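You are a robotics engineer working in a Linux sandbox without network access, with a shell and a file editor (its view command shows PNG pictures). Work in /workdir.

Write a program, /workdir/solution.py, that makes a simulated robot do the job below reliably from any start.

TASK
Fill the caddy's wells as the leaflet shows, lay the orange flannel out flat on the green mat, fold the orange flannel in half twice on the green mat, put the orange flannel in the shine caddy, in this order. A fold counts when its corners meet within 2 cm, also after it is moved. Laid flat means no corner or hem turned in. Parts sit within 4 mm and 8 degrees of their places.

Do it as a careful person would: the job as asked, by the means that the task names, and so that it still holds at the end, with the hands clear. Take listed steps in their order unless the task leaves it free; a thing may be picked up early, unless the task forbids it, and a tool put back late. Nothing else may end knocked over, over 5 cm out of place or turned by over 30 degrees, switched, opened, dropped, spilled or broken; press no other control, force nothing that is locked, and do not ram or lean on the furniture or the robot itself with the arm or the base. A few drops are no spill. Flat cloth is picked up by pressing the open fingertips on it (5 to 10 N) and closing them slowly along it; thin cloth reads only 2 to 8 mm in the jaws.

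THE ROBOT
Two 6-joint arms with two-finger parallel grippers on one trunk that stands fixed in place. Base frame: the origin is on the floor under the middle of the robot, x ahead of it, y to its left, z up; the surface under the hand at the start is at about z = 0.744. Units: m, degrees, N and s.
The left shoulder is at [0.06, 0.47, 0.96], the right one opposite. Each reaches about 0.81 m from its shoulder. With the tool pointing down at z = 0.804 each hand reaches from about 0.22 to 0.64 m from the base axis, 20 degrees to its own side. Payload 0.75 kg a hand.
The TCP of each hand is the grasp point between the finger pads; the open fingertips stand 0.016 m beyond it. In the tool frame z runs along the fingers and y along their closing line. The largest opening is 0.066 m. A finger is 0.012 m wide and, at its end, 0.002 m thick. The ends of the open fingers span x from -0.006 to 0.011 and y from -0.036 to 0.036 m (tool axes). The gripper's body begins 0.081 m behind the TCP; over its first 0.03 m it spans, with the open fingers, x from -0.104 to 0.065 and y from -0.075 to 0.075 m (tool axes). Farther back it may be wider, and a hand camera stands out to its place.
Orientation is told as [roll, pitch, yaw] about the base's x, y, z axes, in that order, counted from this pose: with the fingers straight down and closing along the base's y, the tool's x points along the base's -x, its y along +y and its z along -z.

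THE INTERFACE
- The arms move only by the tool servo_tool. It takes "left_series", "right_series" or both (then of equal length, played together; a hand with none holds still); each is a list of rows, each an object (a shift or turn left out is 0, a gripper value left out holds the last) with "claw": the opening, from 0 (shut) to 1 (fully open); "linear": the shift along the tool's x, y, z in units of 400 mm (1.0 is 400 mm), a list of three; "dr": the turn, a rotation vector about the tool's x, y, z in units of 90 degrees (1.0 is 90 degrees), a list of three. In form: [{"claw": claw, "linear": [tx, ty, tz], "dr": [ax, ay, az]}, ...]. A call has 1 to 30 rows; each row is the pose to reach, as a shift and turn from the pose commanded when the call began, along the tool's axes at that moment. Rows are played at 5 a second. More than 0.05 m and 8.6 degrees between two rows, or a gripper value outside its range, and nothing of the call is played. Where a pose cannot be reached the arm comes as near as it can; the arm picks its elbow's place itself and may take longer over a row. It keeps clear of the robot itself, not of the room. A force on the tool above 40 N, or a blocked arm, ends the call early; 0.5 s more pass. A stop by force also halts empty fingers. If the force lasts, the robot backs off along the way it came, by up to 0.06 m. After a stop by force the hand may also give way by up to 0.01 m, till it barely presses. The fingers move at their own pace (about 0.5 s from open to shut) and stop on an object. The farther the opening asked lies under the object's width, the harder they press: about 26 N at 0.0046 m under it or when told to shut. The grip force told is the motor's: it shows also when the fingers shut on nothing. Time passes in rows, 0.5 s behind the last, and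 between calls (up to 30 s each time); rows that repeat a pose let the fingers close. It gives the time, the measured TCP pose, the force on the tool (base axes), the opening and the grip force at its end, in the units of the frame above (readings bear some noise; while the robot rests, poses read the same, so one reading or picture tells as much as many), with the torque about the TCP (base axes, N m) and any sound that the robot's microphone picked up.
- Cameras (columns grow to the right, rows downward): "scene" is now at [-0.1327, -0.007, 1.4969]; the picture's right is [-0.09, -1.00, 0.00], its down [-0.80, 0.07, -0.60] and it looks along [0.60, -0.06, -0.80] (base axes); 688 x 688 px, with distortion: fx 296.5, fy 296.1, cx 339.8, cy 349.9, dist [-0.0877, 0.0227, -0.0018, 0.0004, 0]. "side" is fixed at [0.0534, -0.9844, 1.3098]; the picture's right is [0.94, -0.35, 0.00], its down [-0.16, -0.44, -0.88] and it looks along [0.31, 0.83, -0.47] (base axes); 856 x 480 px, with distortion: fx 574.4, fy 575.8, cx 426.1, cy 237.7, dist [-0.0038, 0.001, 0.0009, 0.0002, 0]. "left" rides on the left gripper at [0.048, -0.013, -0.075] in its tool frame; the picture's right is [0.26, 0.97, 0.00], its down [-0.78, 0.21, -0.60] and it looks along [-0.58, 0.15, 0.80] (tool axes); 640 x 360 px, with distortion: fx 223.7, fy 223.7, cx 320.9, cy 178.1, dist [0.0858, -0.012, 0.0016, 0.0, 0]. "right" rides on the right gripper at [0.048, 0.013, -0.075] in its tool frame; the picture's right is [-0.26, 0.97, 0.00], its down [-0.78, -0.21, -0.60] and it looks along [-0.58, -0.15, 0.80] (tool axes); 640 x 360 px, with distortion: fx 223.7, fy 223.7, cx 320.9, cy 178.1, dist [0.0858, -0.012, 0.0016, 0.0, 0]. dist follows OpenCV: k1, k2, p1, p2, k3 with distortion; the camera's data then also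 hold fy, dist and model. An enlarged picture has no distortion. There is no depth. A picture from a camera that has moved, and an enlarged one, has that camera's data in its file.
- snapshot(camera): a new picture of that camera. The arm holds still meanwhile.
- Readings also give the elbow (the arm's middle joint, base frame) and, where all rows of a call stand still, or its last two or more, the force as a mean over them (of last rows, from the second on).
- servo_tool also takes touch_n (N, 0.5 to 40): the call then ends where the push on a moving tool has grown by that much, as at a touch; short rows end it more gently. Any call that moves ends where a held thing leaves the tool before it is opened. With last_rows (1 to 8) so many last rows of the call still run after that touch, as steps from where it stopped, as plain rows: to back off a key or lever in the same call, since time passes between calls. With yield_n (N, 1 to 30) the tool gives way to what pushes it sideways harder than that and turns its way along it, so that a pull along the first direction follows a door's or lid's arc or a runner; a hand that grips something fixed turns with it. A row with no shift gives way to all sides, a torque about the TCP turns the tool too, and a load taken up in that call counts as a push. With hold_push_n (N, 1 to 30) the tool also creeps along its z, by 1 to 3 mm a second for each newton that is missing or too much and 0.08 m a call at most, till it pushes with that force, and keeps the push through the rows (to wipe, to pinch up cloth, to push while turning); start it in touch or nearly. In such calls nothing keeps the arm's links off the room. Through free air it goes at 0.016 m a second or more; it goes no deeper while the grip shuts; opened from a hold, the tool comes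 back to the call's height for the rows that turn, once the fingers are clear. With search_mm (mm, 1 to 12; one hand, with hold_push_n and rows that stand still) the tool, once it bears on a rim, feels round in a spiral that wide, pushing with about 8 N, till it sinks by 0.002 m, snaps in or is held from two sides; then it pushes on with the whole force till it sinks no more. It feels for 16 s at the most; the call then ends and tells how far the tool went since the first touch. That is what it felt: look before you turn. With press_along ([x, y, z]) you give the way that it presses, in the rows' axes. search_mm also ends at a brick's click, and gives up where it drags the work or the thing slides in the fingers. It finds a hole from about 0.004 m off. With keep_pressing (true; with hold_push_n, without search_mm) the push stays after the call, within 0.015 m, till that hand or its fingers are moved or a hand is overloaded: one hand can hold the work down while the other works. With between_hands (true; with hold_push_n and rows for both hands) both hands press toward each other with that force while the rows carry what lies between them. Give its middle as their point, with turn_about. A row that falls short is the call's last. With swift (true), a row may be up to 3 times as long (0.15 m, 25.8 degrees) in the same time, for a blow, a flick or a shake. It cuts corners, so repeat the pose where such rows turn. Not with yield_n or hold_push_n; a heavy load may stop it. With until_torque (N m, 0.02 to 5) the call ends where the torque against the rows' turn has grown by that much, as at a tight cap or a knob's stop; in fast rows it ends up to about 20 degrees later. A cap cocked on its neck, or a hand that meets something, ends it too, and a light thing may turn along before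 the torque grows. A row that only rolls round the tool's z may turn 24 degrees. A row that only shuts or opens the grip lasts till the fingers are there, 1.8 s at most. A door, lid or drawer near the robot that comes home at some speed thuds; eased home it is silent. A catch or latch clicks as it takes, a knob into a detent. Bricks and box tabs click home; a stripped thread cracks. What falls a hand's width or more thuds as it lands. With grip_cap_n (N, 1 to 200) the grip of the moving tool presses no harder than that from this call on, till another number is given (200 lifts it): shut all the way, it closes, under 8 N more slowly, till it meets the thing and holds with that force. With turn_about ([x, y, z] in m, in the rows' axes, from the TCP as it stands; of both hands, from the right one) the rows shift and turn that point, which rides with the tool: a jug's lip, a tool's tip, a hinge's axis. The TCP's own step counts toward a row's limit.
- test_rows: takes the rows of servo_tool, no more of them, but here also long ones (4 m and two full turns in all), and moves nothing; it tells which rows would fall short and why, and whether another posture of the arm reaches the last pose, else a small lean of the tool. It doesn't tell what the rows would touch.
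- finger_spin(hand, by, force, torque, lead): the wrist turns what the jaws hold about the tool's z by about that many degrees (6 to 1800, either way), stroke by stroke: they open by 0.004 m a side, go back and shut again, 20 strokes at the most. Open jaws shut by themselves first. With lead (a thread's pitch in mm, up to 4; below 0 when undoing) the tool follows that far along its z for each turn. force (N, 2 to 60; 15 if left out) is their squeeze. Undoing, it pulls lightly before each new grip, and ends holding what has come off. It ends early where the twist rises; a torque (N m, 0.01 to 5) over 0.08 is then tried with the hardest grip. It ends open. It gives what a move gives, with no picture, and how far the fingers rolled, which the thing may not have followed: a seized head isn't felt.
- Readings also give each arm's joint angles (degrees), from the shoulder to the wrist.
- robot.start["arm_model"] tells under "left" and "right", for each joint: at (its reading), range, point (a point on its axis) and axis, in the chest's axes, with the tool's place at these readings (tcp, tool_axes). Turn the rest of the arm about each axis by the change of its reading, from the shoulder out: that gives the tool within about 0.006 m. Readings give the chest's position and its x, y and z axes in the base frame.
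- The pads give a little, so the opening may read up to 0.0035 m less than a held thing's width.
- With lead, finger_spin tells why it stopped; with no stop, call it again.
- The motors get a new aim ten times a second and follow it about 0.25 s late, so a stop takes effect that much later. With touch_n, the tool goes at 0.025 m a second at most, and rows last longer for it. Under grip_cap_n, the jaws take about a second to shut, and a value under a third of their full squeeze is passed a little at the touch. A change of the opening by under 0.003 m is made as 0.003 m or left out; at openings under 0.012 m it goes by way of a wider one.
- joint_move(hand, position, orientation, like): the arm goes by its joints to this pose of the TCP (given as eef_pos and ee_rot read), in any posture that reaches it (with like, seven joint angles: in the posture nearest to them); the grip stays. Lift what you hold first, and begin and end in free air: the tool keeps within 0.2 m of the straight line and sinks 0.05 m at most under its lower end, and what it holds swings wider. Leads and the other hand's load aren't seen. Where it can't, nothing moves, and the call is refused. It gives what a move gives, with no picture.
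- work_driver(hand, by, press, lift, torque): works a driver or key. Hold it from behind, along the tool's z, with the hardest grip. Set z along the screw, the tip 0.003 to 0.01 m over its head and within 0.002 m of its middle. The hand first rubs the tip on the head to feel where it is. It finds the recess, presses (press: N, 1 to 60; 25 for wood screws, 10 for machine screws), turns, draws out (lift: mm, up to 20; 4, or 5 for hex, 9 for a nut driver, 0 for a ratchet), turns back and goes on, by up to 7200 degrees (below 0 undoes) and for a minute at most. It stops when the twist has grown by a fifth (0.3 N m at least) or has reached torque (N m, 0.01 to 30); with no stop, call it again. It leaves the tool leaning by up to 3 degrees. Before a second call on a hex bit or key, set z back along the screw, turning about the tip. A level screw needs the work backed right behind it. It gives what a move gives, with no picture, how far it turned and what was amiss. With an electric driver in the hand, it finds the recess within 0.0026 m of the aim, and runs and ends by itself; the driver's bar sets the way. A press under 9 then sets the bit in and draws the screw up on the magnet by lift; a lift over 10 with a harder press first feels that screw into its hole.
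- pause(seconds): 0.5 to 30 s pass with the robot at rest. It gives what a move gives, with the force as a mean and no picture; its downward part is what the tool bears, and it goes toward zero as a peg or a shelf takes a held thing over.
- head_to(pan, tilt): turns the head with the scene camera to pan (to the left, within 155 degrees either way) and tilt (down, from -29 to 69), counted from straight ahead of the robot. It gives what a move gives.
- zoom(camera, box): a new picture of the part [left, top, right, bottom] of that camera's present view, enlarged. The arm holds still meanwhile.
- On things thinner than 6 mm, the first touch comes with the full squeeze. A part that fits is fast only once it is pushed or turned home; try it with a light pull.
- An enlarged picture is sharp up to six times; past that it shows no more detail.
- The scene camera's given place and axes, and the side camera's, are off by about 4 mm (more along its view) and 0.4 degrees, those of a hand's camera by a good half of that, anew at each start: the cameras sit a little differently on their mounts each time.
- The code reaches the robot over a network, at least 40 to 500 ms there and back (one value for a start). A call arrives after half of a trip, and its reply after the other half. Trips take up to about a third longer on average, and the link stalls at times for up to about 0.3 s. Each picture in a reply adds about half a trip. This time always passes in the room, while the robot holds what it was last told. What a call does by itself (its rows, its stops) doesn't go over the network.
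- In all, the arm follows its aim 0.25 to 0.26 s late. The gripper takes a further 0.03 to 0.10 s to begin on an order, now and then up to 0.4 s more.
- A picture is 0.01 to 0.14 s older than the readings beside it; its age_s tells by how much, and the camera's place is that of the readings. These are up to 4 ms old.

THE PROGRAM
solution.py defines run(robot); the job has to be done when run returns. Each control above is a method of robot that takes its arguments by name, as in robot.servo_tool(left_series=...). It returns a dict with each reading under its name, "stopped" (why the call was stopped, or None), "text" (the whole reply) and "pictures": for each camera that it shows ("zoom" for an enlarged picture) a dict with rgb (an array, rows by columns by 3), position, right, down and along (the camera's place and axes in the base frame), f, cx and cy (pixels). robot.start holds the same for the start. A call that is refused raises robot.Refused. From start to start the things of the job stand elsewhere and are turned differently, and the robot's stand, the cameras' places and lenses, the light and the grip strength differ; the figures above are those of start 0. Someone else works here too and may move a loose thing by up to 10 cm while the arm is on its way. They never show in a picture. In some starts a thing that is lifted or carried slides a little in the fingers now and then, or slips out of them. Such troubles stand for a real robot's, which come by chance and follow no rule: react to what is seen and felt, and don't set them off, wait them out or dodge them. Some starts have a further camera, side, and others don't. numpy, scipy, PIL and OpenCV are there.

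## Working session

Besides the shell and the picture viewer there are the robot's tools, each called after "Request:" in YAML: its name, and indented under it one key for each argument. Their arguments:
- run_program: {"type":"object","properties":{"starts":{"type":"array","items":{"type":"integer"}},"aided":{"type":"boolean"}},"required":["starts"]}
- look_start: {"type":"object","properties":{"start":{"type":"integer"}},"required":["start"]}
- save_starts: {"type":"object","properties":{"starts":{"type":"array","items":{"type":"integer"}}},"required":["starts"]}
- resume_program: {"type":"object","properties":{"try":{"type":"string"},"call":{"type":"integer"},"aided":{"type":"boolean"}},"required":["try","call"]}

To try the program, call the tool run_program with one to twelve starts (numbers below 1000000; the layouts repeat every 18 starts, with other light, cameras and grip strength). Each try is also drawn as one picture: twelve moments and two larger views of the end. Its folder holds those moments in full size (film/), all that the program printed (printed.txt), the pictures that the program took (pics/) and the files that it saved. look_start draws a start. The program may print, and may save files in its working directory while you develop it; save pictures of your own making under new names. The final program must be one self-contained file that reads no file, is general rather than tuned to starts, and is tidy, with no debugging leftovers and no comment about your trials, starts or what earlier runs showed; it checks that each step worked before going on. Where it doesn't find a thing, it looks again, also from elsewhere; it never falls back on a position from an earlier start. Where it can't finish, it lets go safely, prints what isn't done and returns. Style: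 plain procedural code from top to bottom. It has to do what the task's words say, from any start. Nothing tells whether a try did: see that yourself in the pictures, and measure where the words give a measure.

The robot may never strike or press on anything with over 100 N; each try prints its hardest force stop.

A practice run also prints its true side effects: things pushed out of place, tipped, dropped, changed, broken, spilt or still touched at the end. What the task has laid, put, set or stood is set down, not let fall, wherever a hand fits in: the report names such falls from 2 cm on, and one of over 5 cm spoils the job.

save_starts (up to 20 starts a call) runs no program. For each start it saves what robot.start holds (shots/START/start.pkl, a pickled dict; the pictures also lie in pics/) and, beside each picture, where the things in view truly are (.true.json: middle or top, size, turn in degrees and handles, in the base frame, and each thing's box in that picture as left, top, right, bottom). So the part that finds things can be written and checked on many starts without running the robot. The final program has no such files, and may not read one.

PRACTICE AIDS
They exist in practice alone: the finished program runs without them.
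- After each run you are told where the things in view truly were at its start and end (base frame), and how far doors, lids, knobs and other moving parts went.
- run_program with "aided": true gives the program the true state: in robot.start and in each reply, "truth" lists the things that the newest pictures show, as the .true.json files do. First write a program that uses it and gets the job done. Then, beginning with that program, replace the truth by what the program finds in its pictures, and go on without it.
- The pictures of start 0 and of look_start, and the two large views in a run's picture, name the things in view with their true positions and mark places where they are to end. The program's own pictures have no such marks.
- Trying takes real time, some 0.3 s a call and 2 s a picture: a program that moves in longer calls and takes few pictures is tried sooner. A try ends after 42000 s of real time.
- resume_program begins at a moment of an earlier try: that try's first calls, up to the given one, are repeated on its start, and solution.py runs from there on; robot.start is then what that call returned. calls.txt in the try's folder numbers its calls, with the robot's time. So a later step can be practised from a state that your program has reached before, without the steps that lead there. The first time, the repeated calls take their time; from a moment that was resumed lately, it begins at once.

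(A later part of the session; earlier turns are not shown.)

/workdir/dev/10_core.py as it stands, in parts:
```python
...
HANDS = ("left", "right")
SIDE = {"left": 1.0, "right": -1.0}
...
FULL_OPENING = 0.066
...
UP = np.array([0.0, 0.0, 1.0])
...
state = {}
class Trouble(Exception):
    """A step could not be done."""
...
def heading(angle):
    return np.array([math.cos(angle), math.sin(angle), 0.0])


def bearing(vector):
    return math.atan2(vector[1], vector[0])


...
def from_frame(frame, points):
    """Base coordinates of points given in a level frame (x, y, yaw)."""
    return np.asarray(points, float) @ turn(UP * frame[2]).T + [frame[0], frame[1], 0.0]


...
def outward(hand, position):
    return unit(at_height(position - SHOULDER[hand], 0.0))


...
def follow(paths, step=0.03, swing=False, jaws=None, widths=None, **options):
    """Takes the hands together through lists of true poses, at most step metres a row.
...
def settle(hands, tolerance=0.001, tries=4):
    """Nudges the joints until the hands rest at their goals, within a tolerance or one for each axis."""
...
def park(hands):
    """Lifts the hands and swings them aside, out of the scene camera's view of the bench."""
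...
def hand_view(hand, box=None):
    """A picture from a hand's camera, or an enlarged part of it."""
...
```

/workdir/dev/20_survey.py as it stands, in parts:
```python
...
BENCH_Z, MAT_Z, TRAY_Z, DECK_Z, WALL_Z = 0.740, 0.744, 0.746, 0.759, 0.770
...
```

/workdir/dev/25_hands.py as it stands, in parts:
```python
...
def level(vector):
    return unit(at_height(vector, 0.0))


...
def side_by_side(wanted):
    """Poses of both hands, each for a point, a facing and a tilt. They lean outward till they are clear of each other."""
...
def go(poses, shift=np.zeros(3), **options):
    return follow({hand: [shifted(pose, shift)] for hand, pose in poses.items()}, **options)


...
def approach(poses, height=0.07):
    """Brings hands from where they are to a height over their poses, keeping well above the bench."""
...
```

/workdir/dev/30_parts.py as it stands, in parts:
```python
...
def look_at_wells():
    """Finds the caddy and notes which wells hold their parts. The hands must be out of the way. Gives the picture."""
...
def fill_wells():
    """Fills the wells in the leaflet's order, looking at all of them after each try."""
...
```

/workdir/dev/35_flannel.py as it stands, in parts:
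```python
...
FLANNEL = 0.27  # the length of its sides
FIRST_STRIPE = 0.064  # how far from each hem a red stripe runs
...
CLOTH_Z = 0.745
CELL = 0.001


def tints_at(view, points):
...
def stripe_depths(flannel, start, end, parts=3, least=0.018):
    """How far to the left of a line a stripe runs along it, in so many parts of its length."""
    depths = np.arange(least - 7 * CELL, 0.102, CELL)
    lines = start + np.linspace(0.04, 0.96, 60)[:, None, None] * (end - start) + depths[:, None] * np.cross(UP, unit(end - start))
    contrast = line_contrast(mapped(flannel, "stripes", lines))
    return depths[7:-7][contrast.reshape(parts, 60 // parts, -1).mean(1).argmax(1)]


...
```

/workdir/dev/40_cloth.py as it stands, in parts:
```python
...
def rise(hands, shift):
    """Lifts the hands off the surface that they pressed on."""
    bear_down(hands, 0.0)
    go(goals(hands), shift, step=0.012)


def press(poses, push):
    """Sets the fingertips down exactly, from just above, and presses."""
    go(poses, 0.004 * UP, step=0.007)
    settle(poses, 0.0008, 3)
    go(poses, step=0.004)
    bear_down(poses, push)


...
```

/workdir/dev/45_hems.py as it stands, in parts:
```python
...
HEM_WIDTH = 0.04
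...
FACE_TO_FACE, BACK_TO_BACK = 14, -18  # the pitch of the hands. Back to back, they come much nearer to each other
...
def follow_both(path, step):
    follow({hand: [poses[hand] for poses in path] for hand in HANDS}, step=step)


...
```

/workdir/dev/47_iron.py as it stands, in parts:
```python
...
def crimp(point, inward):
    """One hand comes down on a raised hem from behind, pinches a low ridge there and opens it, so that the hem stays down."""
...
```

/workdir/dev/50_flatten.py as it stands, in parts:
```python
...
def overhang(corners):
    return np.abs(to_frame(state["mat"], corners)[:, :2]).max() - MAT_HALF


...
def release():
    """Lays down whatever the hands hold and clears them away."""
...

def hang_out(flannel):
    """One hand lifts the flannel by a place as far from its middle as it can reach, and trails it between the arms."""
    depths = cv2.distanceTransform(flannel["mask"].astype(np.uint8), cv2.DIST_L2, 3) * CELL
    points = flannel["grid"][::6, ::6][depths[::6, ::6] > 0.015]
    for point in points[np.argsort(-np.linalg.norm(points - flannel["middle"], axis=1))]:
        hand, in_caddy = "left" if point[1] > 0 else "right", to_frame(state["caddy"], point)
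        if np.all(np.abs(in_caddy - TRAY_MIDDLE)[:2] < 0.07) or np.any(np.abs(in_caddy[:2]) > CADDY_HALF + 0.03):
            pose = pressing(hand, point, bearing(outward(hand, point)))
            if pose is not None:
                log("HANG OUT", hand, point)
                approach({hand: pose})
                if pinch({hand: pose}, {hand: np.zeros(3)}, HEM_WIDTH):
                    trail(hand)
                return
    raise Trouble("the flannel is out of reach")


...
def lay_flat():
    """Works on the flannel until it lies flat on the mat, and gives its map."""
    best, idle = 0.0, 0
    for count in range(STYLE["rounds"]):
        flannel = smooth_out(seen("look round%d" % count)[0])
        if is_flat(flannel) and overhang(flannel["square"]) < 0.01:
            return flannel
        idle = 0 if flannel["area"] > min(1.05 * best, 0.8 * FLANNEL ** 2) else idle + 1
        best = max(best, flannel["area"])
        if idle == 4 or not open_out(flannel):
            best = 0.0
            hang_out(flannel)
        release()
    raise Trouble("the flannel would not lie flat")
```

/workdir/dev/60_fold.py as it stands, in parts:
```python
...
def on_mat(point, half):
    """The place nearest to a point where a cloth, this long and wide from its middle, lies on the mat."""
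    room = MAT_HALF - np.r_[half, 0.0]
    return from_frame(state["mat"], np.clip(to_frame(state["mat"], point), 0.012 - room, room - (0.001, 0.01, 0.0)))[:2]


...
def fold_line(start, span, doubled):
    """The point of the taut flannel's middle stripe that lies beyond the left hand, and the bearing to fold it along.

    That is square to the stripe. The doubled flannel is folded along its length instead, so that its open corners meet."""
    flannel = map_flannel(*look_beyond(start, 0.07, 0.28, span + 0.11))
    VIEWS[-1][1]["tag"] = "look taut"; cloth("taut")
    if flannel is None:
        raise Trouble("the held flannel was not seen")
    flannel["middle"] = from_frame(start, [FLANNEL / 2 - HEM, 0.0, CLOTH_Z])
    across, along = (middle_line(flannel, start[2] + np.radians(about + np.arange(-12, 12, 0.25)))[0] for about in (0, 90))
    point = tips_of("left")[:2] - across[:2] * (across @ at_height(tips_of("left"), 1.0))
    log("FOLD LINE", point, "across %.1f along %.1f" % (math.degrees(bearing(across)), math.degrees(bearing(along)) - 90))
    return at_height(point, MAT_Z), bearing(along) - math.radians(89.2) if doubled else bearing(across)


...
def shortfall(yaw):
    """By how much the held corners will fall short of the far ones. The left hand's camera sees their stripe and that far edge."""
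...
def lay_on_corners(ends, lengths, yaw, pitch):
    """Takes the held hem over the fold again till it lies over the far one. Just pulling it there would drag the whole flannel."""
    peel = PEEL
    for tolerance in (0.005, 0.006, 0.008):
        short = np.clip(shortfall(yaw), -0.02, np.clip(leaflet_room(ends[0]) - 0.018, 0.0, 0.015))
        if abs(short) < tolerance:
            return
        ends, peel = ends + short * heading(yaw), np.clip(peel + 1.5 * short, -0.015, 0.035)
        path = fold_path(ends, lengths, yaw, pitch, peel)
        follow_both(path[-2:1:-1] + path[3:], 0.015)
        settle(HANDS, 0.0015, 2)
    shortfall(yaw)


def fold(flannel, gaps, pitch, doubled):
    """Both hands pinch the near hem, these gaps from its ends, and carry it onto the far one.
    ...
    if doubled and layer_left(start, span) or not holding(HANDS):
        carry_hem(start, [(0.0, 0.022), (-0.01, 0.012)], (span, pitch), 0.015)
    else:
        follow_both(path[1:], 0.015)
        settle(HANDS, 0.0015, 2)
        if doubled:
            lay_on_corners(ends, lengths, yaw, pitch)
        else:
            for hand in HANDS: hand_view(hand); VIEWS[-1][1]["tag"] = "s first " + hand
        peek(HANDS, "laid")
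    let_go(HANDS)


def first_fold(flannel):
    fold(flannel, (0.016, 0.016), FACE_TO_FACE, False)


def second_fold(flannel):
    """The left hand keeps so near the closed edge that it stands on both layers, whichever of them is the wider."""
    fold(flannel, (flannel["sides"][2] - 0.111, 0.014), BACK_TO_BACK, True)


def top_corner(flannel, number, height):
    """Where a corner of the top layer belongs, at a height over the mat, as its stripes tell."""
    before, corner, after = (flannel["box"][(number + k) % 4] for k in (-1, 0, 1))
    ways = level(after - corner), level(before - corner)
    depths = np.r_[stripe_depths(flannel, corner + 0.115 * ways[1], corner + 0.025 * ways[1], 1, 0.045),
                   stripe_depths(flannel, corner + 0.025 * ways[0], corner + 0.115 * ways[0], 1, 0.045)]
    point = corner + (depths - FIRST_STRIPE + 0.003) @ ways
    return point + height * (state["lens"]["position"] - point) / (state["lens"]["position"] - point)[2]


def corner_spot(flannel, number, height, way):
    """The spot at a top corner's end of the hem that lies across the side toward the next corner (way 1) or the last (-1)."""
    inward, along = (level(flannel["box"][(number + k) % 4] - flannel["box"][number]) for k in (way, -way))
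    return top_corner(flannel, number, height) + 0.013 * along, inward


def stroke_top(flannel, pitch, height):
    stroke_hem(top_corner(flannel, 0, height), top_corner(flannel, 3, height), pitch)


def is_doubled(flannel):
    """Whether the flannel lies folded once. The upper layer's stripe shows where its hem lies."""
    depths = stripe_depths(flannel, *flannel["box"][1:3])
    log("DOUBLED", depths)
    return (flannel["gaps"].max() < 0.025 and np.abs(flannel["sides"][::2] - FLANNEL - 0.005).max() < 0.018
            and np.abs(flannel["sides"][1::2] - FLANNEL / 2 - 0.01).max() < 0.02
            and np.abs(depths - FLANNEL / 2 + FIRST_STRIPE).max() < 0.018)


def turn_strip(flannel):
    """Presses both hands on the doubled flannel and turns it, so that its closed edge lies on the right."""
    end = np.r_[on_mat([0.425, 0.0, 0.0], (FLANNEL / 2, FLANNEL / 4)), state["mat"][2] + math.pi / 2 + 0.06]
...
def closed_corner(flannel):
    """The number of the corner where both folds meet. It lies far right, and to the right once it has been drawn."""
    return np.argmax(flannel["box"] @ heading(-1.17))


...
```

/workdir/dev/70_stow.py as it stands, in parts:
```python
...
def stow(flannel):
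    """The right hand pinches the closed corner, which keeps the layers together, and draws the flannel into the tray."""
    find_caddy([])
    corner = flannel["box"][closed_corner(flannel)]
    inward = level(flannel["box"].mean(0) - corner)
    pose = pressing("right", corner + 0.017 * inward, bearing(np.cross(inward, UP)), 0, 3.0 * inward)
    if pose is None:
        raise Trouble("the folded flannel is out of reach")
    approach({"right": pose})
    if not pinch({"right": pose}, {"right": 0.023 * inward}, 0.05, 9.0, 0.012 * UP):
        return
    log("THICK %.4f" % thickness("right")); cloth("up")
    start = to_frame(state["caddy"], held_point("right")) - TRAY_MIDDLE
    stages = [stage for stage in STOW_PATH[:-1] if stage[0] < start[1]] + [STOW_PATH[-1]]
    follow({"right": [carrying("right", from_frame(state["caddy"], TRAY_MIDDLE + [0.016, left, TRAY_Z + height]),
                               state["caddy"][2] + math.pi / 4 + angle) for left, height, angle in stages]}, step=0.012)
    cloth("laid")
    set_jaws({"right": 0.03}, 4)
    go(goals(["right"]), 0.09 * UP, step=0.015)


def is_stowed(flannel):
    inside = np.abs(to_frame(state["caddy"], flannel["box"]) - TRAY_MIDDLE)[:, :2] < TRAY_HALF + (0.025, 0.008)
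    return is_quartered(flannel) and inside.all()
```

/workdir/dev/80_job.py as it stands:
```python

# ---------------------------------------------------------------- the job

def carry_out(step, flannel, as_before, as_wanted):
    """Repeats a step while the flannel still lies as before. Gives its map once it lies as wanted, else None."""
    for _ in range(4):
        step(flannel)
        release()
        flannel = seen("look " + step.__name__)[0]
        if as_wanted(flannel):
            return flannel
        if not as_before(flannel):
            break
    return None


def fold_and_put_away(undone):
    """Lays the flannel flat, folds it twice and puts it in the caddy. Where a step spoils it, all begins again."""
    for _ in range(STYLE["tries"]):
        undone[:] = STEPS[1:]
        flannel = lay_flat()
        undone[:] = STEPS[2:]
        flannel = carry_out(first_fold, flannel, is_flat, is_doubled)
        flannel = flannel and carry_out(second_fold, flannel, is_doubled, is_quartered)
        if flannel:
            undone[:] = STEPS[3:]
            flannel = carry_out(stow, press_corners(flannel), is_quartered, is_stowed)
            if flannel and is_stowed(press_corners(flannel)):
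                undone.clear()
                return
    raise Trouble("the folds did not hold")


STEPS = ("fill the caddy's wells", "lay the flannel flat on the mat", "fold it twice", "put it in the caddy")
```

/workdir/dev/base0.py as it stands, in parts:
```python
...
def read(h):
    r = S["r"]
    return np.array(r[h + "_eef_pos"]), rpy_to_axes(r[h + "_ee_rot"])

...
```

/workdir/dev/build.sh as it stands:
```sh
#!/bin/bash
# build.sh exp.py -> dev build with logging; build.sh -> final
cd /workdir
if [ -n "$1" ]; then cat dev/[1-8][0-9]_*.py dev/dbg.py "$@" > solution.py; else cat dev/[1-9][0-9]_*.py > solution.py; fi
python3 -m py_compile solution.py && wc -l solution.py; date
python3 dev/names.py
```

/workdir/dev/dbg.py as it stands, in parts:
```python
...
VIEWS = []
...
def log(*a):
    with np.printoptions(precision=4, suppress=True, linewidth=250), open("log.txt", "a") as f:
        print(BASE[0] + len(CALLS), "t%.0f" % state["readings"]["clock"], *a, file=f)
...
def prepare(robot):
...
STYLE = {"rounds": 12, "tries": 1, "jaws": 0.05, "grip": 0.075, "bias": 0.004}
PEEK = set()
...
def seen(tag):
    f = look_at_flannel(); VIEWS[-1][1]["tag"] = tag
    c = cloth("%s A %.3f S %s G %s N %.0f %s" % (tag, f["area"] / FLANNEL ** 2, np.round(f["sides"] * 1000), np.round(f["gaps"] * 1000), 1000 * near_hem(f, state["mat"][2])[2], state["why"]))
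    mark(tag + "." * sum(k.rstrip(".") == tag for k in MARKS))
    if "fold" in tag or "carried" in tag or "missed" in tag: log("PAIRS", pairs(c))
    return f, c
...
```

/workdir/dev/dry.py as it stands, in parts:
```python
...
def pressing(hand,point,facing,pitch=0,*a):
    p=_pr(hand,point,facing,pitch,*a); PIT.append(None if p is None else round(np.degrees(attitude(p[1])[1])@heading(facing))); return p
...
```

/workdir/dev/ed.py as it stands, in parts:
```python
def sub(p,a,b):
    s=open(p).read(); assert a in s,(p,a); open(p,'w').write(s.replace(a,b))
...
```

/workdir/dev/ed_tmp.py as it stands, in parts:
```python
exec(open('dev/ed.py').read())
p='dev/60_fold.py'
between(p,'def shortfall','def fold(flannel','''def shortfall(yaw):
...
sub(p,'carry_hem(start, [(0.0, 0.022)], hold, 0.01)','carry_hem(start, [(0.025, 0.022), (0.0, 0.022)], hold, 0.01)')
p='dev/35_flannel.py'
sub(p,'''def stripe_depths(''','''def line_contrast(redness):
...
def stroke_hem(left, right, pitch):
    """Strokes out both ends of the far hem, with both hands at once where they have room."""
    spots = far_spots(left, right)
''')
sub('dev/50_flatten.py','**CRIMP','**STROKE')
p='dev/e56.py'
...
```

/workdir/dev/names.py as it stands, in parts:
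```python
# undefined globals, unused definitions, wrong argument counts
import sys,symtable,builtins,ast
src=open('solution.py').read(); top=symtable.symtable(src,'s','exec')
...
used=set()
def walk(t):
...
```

```bash
cd /workdir && cp dev/60_fold.py dev/old_fold19.py && python3 - <<'EOF'
exec(open('dev/ed.py').read())
p='dev/60_fold.py'
sub(p,'math.radians(89.2) if doubled','math.pi / 2 if doubled')
sub(p,'''        else:
            for hand in HANDS: hand_view(hand); VIEWS[-1][1]["tag"] = "s first " + hand
''','')
sub(p,'''        settle(HANDS, 0.0015, 2)
    shortfall(yaw)
''','''        settle(HANDS, 0.0015, 2)
    log("LAST", shortfall(yaw))
''')
s=open(p).read(); s=s[:s.index('def first_fold(flannel):')]
s+='''def first_fold(flannel):
    fold(flannel, (0.016, 0.016), FACE_TO_FACE, False)


def second_fold(flannel):
    """The left hand keeps so near the closed edge that it stands on both layers, whichever of them is the wider."""
    fold(flannel, (flannel["sides"][2] - 0.111, 0.014), BACK_TO_BACK, True)


def corner_stripes(flannel, number, parts):
    """The ways along both sides from a corner of the box, and how far along each the top layer's stripe runs, in parts."""
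    before, corner, after = (flannel["box"][(number + k) % 4] for k in (-1, 0, 1))
    ways = np.array([level(after - corner), level(before - corner)])
    return ways, np.r_[stripe_depths(flannel, corner + 0.115 * ways[1], corner + 0.025 * ways[1], parts, 0.042),
                       stripe_depths(flannel, corner + 0.025 * ways[0], corner + 0.115 * ways[0], parts, 0.042)]


def top_corner(flannel, number, height):
    """Where a corner of the top layer belongs, at a height over the mat, as its stripes tell."""
    ways, depths = corner_stripes(flannel, number, 1)
    point = flannel["box"][number] + (depths - FIRST_STRIPE + 0.004) @ ways
    return point + height * (state["lens"]["position"] - point) / (state["lens"]["position"] - point)[2]


def corner_spot(flannel, number, height, way):
    """The spot at a top corner's end of the hem that lies across the side toward the next corner (way 1) or the last (-1)."""
    inward, along = (level(flannel["box"][(number + k) % 4] - flannel["box"][number]) for k in (way, -way))
    return top_corner(flannel, number, height) + 0.013 * along, inward


def stroke_strip(flannel):
    stroke_hem(top_corner(flannel, FAR_LEFT, 0.003), top_corner(flannel, FAR_RIGHT, 0.003), FACE_TO_FACE)


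def crimp_strip(flannel):
    """Only the corner that will lie inside. The other is taken better while it is a little raised."""
    crimp(*corner_spot(flannel, FAR_RIGHT, 0.003, -1))


def turn_strip(flannel):
    """Presses both hands on the doubled flannel and turns it, so that its closed edge lies on the right."""
    end = np.r_[on_mat([0.425, 0.0, 0.0], (FLANNEL / 2, FLANNEL / 4)), state["mat"][2] + math.pi / 2 + 0.06]
    path = [side_by_side({hand: (from_frame(frame, [-0.01, 0.1 * SIDE[hand], MAT_Z + 0.004]), frame[2],
                                 8 * outward(hand, np.r_[frame[:2], 0.0])) for hand in HANDS})
            for frame in np.linspace(flannel["frame"], end, 9)]
    approach(path[0])
    go(path[0], 0.03 * UP, step=0.02, jaws=0.0)
    press(path[0], 4.0)
    follow_both(path[1:], 0.008)
    rise(HANDS, 0.06 * UP)


def stroke_packet(flannel):
    stroke_hem(top_corner(flannel, FAR_LEFT, 0.007), top_corner(flannel, FAR_RIGHT, 0.007), BACK_TO_BACK)


def turn_packet(flannel):
    """Presses both fingertips on the twice folded flannel, draws it near and turns its open corner toward the robot."""
    start, end = flannel["box"].mean(0), np.r_[on_mat([0.38, -0.08, 0.0], (0.095, 0.095)), CLOTH_Z]
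    facing = bearing(outward("right", start)) - 0.25
    path = [pressing("right", start + math.sin(angle) * (end - start), facing + angle) for angle in np.linspace(0, math.pi / 2, 9)]
    if None in path:
        raise Trouble("the folded flannel is out of reach")
    approach({"right": path[0]})
    go({"right": path[0]}, 0.03 * UP, step=0.02, jaws=FULL_OPENING)
    press({"right": path[0]}, 4.0)
    follow({"right": path[1:]}, step=0.008)
    state["open corner"] = heading(0.7 * math.pi)
    rise(["right"], 0.06 * UP)


def crimp_packet(flannel):
    crimp(*corner_spot(flannel, open_corner(flannel), 0.007, 1))


def open_corner(flannel):
    """The number of the corner of the box where the flannel's own corners meet."""
    return np.argmax(flannel["box"] @ state["open corner"])


def has_shape(flannel, share, width, length):
    """Whether the flannel covers this share of its area, in a rectangle of about this size."""
    return (abs(flannel["area"] / FLANNEL ** 2 - share - 0.025) < 0.05 and flannel["gaps"].max() < 0.028
            and np.abs(flannel["sides"] - [width, length] * 2 - 0.004).max() < 0.028)


def lies_on_mat(flannel):
    return overhang(flannel["box"]) < 0.025


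def corner_meets(flannel, number):
    """Whether the top layer's stripes put its corner over the outermost one, and none is missing there."""
    ways, depths = corner_stripes(flannel, number, 3)
    misses = np.median(depths.reshape(2, 3), 1) - FIRST_STRIPE
    log("MEETS", number, np.round(1000 * depths), "gap %.0f" % (1000 * flannel["gaps"][number]))
    return np.linalg.norm(misses) < 0.017 and flannel["gaps"][number] < 0.017


def is_doubled(flannel):
    return has_shape(flannel, 0.5, FLANNEL, FLANNEL / 2) and lies_on_mat(flannel)


def hems_meet(flannel):
    return is_doubled(flannel) and corner_meets(flannel, FAR_LEFT) and corner_meets(flannel, FAR_RIGHT)


def is_lengthwise(flannel):
    return has_shape(flannel, 0.5, FLANNEL / 2, FLANNEL) and lies_on_mat(flannel)


def is_quartered(flannel):
    return has_shape(flannel, 0.25, FLANNEL / 2, FLANNEL / 2)


def corners_meet(flannel):
    return (is_quartered(flannel) and lies_on_mat(flannel) and corner_meets(flannel, open_corner(flannel))
            and flannel["sides"].max() < FLANNEL / 2 + 0.021)
'''
open(p,'w').write(s)
sub('dev/35_flannel.py','CELL = 0.001\n','CELL = 0.001\nFAR_LEFT, FAR_RIGHT = 0, 3  # among the corners of its box\n')
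p='dev/70_stow.py'
sub(p,'flannel["box"][closed_corner(flannel)]','flannel["box"][open_corner(flannel) - 2]')
sub(p,'return is_quartered(flannel) and inside.all()','return is_quartered(flannel) and inside.all() and corner_meets(flannel, open_corner(flannel))')
p='dev/50_flatten.py'
sub(p,'''def hang_out(flannel):
    """One hand lifts the flannel by a place as far from its middle as it can reach, and trails it between the arms."""''','''def hang_out(flannel, way=np.zeros(3)):
    """One hand lifts the flannel by its top layer, far from its middle and rather this way, and trails it between the arms."""''')
sub(p,'points - flannel["middle"], axis=1))]:','points - flannel["middle"] + 0.1 * way, axis=1))]:')
sub(p,'{hand: np.zeros(3)}, HEM_WIDTH):','{hand: np.zeros(3)}, 0.034, 5.0):')
sub(p,'depths[::6, ::6] > 0.015]','depths[::6, ::6] > 0.02]')
sub(p,'for count in range(STYLE["rounds"]):','for count in range(16):')
open('dev/80_job.py','w').write('''

# ---------------------------------------------------------------- the job

TASKS = ("fill the caddy's wells", "lay the flannel flat on the mat", "fold it twice", "put it in the caddy")
FOLDING = ((first_fold, is_doubled), (stroke_strip, is_doubled), (crimp_strip, hems_meet), (turn_strip, is_lengthwise),
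           (second_fold, is_quartered), (stroke_packet, is_quartered), (turn_packet, is_quartered), (crimp_packet, corners_meet))


def carry_out(steps, flannel, as_before):
    """Takes steps in turn, each with the test of its outcome, and repeats one that left the flannel as it was.

    Gives the flannel's map, and whether all went well."""
    for step, as_wanted in steps:
        for tries_left in (2, 1, 0):
            try:
                step(flannel)
            except Trouble as trouble:
                log("TROUBLE", trouble)
                tries_left = 0
            release()
            flannel = seen("look " + step.__name__)[0]
            if as_wanted(flannel):
                break
            log("NOT", as_wanted.__name__)
            if not (tries_left and as_before(flannel)):
                return flannel, False
        as_before = as_wanted
    return flannel, True


def fold_and_put_away():
    """Lays the flannel flat, folds it twice and puts it in the caddy. Where a step spoils it, all begins again."""
    for attempt in range(4):
        flannel = lay_flat()
        state["done"], state["open corner"] = 2, heading(math.pi / 4)
        flannel, went_well = carry_out(FOLDING, flannel, is_flat)
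        if went_well and not REDO(attempt):
            state["done"] = 3
            flannel, went_well = carry_out([(stow, is_stowed)], flannel, is_quartered)
            if went_well:
                state["done"] = 4
                return
        state["done"] = 1
        hang_out(flannel, state["open corner"])
        release()
    raise Trouble("the folds did not hold")
''')
open('dev/e58.py','w').write('''
def REDO(attempt): return attempt == 0

@guarded
def run(robot):
    PEEK.update(["laid"])
    prepare(robot)
    fill_wells()
    park(HANDS)
    fold_and_put_away()
    look_at_wells()
''')
EOF
dev/build.sh dev/_cache.py dev/e58.py; sed -n 1,39p dev/10_core.py; sed -n 163,230p dev/10_core.py; sed -n 323,357p dev/10_core.py; sed -n 449,460p dev/10_core.py; grep -n "^def " dev/20_survey.py
```

```text
2706 solution.py
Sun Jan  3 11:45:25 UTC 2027
UNDEFINED []
"""Fills the shine caddy, lays the flannel flat, folds it twice and puts it in the caddy."""
import itertools
import math
import re

import cv2
import numpy as np
from scipy.ndimage import gaussian_filter1d, maximum_filter1d
from scipy.optimize import least_squares
from scipy.spatial.transform import Rotation

# ---------------------------------------------------------------- the robot

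HANDS = ("left", "right")
SIDE = {"left": 1.0, "right": -1.0}
SHOULDER = {hand: np.array([0.06, 0.47 * SIDE[hand], 0.96]) for hand in HANDS}
UPPER_ARM, FOREARM, WRIST_TO_TCP = 0.3058, 0.300, 0.1997
TIP = 0.016  # the fingertips beyond the TCP
FULL_OPENING = 0.066
JOINT_LOW = np.radians([-170, -85, 14, -150, 12, -165])
JOINT_HIGH = np.radians([170, 79.5, 160, 150, 120, 165])
JOINT_FRICTION = np.array([0.0031, 0.0139, 0.0120, 0.0032, 0.0041, 0.0071])  # rad of command lost to friction
JOINT_SOFTNESS = np.array([0.0, 0.029, 0.030, 0.045, 0.045, 0.056])  # rad of sag per unit of gravity load
JOINT_STIFFNESS = np.array([50.0, 300.0, 250.0, 12.0, 42.0, 12.0])  # N m for each rad
FINGERTIP = np.array([0.003, 0.0, TIP])  # midway between the ends of the fingers, in tool axes
PLATFORM_X, PLATFORM_Z = 0.18, 0.83  # front edge and top of the robot's stand
UP = np.array([0.0, 0.0, 1.0])
FINGERS_DOWN = np.diag([-1.0, 1.0, -1.0])

# What the program knows: the robot, its last readings, its calibration and the places of things.
state = {}


class Trouble(Exception):
    """A step could not be done."""


# ---------------------------------------------------------------- geometry

def command(name, **arguments):
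    reply = getattr(state["robot"], name)(**arguments)
    if "left_eef_pos" in reply:
        state["readings"] = reply
    return reply


def read_pose(hand):
    readings = state["readings"]
    axes = Rotation.from_euler("xyz", readings[hand + "_ee_rot"], degrees=True).as_matrix() @ FINGERS_DOWN
    return np.array(readings[hand + "_eef_pos"]), axes


def read_joints(hand):
    return joints_of(hand, *read_pose(hand))


def hand_pose(hand):
    """Where the tool truly is."""
    return true_pose(hand, read_joints(hand), state["errors"][hand])


def opening(hand):
    return state["readings"][hand + "_grip_width"]


def give(hand, q):
    """How far each joint gives way for each newton that pushes the fingertips up."""
    heights = [(position + axes @ FINGERTIP)[2] for position, axes in (pose_of(hand, q + step) for step in 1e-5 * np.eye(7, 6))]
    return (np.array(heights[:6]) - heights[6]) / 1e-5 / JOINT_STIFFNESS


def motor_aim(hand, q, going):
    """The pose to command so that the soft joints, going this way, come to rest at readings q."""
    aim = q - JOINT_SOFTNESS * gravity_load(hand, q) + JOINT_FRICTION * going + state["trim"][hand]
    return pose_of(hand, aim - state["push"][hand] * give(hand, q) if state["push"][hand] else aim)


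def play(aims, claws=None, **options):
    """Plays lists of commanded poses, for one hand or both, in one call."""
    series = {}
    for hand, poses in aims.items():
        origin, frame = state["aim"][hand]
        rows = [{"linear": (frame.T @ (position - origin) / 0.4).tolist(),
                 "dr": (frame.T @ turn_between(frame, axes) / (math.pi / 2)).tolist()} for position, axes in poses]
        for row, claw in zip(rows, (claws or {}).get(hand, [])):
            row["claw"] = float(np.clip(claw, 0.0, 1.0))
        series[hand + "_series"] = rows
    reply = command("servo_tool", **series, **options)
    short = re.search(r"hand out of reach.*?row (\d+)", reply["text"])
    for hand, poses in aims.items():
        state["aim"][hand] = poses[int(short[1]) - 1 if short else -1]
        if reply["stopped"]:
            take_stock(hand)
        elif short:
            state["goal"][hand] = hand_pose(hand)
            state["astray"].add(hand)
    return dict(reply, stopped=reply["stopped"] or short)


def take_stock(hand):
    """Takes the pose that the readings tell as the goal, after a call that ended at a place of its own."""
    state["goal"][hand] = hand_pose(hand)
    state["going"][hand], state["push"][hand] = np.zeros(6), 0.0
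    state["aim"][hand] = motor_aim(hand, read_joints(hand), 0.0)
    state["astray"].add(hand)


def reset_aim(hand):
    """Commands the present goal outright, so that the commanded pose is known again. Only in free air."""
    state["trim"][hand] = np.zeros(6)
    position, axes = motor_aim(hand, readings_for(hand, *state["goal"][hand]), state["going"][hand])
    angles = Rotation.from_matrix(axes @ FINGERS_DOWN).as_euler("xyz", degrees=True)
    try:
        command("joint_move", hand=hand, position=position.tolist(), orientation=angles.tolist(),
                like=state["readings"][hand + "_joint angles"])
        state["aim"][hand] = (position, axes)
        state["astray"].discard(hand)
    except state["robot"].Refused:
        take_stock(hand)


def park(hands):
    """Lifts the hands and swings them aside, out of the scene camera's view of the bench."""
    paths = {}
    for hand in hands:
        position, axes = state["goal"][hand]
        state["trim"][hand] = np.zeros(6)
        out = outward(hand, position)
        span = min((position - SHOULDER[hand]) @ out, 0.4)
        facing = math.radians(35) * SIDE[hand]
        rest = at_height(SHOULDER[hand] + 0.27 * heading(facing), 1.06)
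        if np.linalg.norm(position - rest) > 0.08:
            paths[hand] = [(at_height(SHOULDER[hand] + span * out, 1.0), tool_axes(bearing(out))),
                           (rest, tool_axes(facing))]
    if paths:
        follow(paths, step=0.04, swing=True)
    for hand in sorted(state["astray"] & set(hands)):
        reset_aim(hand)


# ---------------------------------------------------------------- cameras

def begin(robot):
    state.update(robot=robot, readings=robot.start, lens=robot.start["pictures"]["scene"], goal={}, going={}, aim={},
                 mount={}, errors={hand: np.zeros(30) for hand in HANDS}, trim={hand: np.zeros(6) for hand in HANDS})
    state["scene errors"], state["push"], state["astray"] = np.zeros(6), {hand: 0.0 for hand in HANDS}, set()
    for hand in HANDS:
        view, (position, axes) = robot.start["pictures"][hand], read_pose(hand)
        state["mount"][hand] = (axes.T @ (view["position"] - position),
                                Rotation.from_matrix(axes.T @ camera_axes(view)).as_matrix())
        take_stock(hand)
        reset_aim(hand)

13:def log_colours(view, blur=0.8):
17:def patches(mask, smallest):
24:def opened(mask, size):
29:def filled(mask):
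34:def bench_colour(colours):
41:def bench_seen(view):
47:def spot_mat(view):
64:def spot_caddy(view, mat):
84:def box_outline(view, frame, half, top, count):
98:def ring(radius, count):
103:def well_outlines(numbers):
115:def free_of_fingers(view):
126:def find_edges(view, points, normals, reach, strength, free, tangents=None):
150:def edge_misses(view, points, pixels, normals):
154:def mat_edges(view, frame, reach, free):
176:def hidden_before(view, z=BENCH_Z):
183:def well_to_wood(inner, outer):
187:def caddy_edges(view, frame, reach, free, wells):
204:def corners_of(frame, half, z):
208:def survey():
224:def fit_survey(views, mat, caddy):
246:def fit_caddy(view, frame, wells):
258:def find_caddy(wells):
284:def lookout(hand, x, y, z, facing, lean):
300:def tip_edges(view, reach):
326:def fit_arm(views):
352:def calibrate(hand):
```

```bash
cd /workdir && cat dev/e58.py && cat dev/80_job.py && wc -l dev/[1-9][0-9]_*.py solution.py && cat dev/build.sh
```

```text
def REDO(attempt): return attempt == 0

@guarded
def run(robot):
    PEEK.update(["laid"])
    prepare(robot)
    fill_wells()
    park(HANDS)
    fold_and_put_away()
    look_at_wells()


# ---------------------------------------------------------------- the job

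TASKS = ("fill the caddy's wells", "lay the flannel flat on the mat", "fold it twice", "put it in the caddy")
FOLDING = ((first_fold, is_doubled), (stroke_strip, is_doubled), (crimp_strip, hems_meet), (turn_strip, is_lengthwise),
           (second_fold, is_quartered), (stroke_packet, is_quartered), (turn_packet, is_quartered), (crimp_packet, corners_meet))


def carry_out(steps, flannel, as_before):
    """Takes steps in turn, each with the test of its outcome, and repeats one that left the flannel as it was.

    Gives the flannel's map, and whether all went well."""
    for step, as_wanted in steps:
        for tries_left in (2, 1, 0):
            try:
                step(flannel)
            except Trouble as trouble:
                log("TROUBLE", trouble)
                tries_left = 0
            release()
            flannel = seen("look " + step.__name__)[0]
            if as_wanted(flannel):
                break
            log("NOT", as_wanted.__name__)
            if not (tries_left and as_before(flannel)):
                return flannel, False
        as_before = as_wanted
    return flannel, True


def fold_and_put_away():
    """Lays the flannel flat, folds it twice and puts it in the caddy. Where a step spoils it, all begins again."""
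    for attempt in range(4):
        flannel = lay_flat()
        state["done"], state["open corner"] = 2, heading(math.pi / 4)
        flannel, went_well = carry_out(FOLDING, flannel, is_flat)
        if went_well and not REDO(attempt):
            state["done"] = 3
            flannel, went_well = carry_out([(stow, is_stowed)], flannel, is_quartered)
            if went_well:
                state["done"] = 4
                return
        state["done"] = 1
        hang_out(flannel, state["open corner"])
        release()
    raise Trouble("the folds did not hold")
   459 dev/10_core.py
   368 dev/20_survey.py
   135 dev/25_hands.py
   502 dev/30_parts.py
   243 dev/35_flannel.py
   127 dev/40_cloth.py
   160 dev/45_hems.py
    68 dev/47_iron.py
   210 dev/50_flatten.py
   236 dev/60_fold.py
    35 dev/70_stow.py
    47 dev/80_job.py
  2706 solution.py
  5296 total
#!/bin/bash
# build.sh exp.py -> dev build with logging; build.sh -> final
cd /workdir
if [ -n "$1" ]; then cat dev/[1-8][0-9]_*.py dev/dbg.py "$@" > solution.py; else cat dev/[1-9][0-9]_*.py > solution.py; fi
python3 -m py_compile solution.py && wc -l solution.py; date
python3 dev/names.py
```

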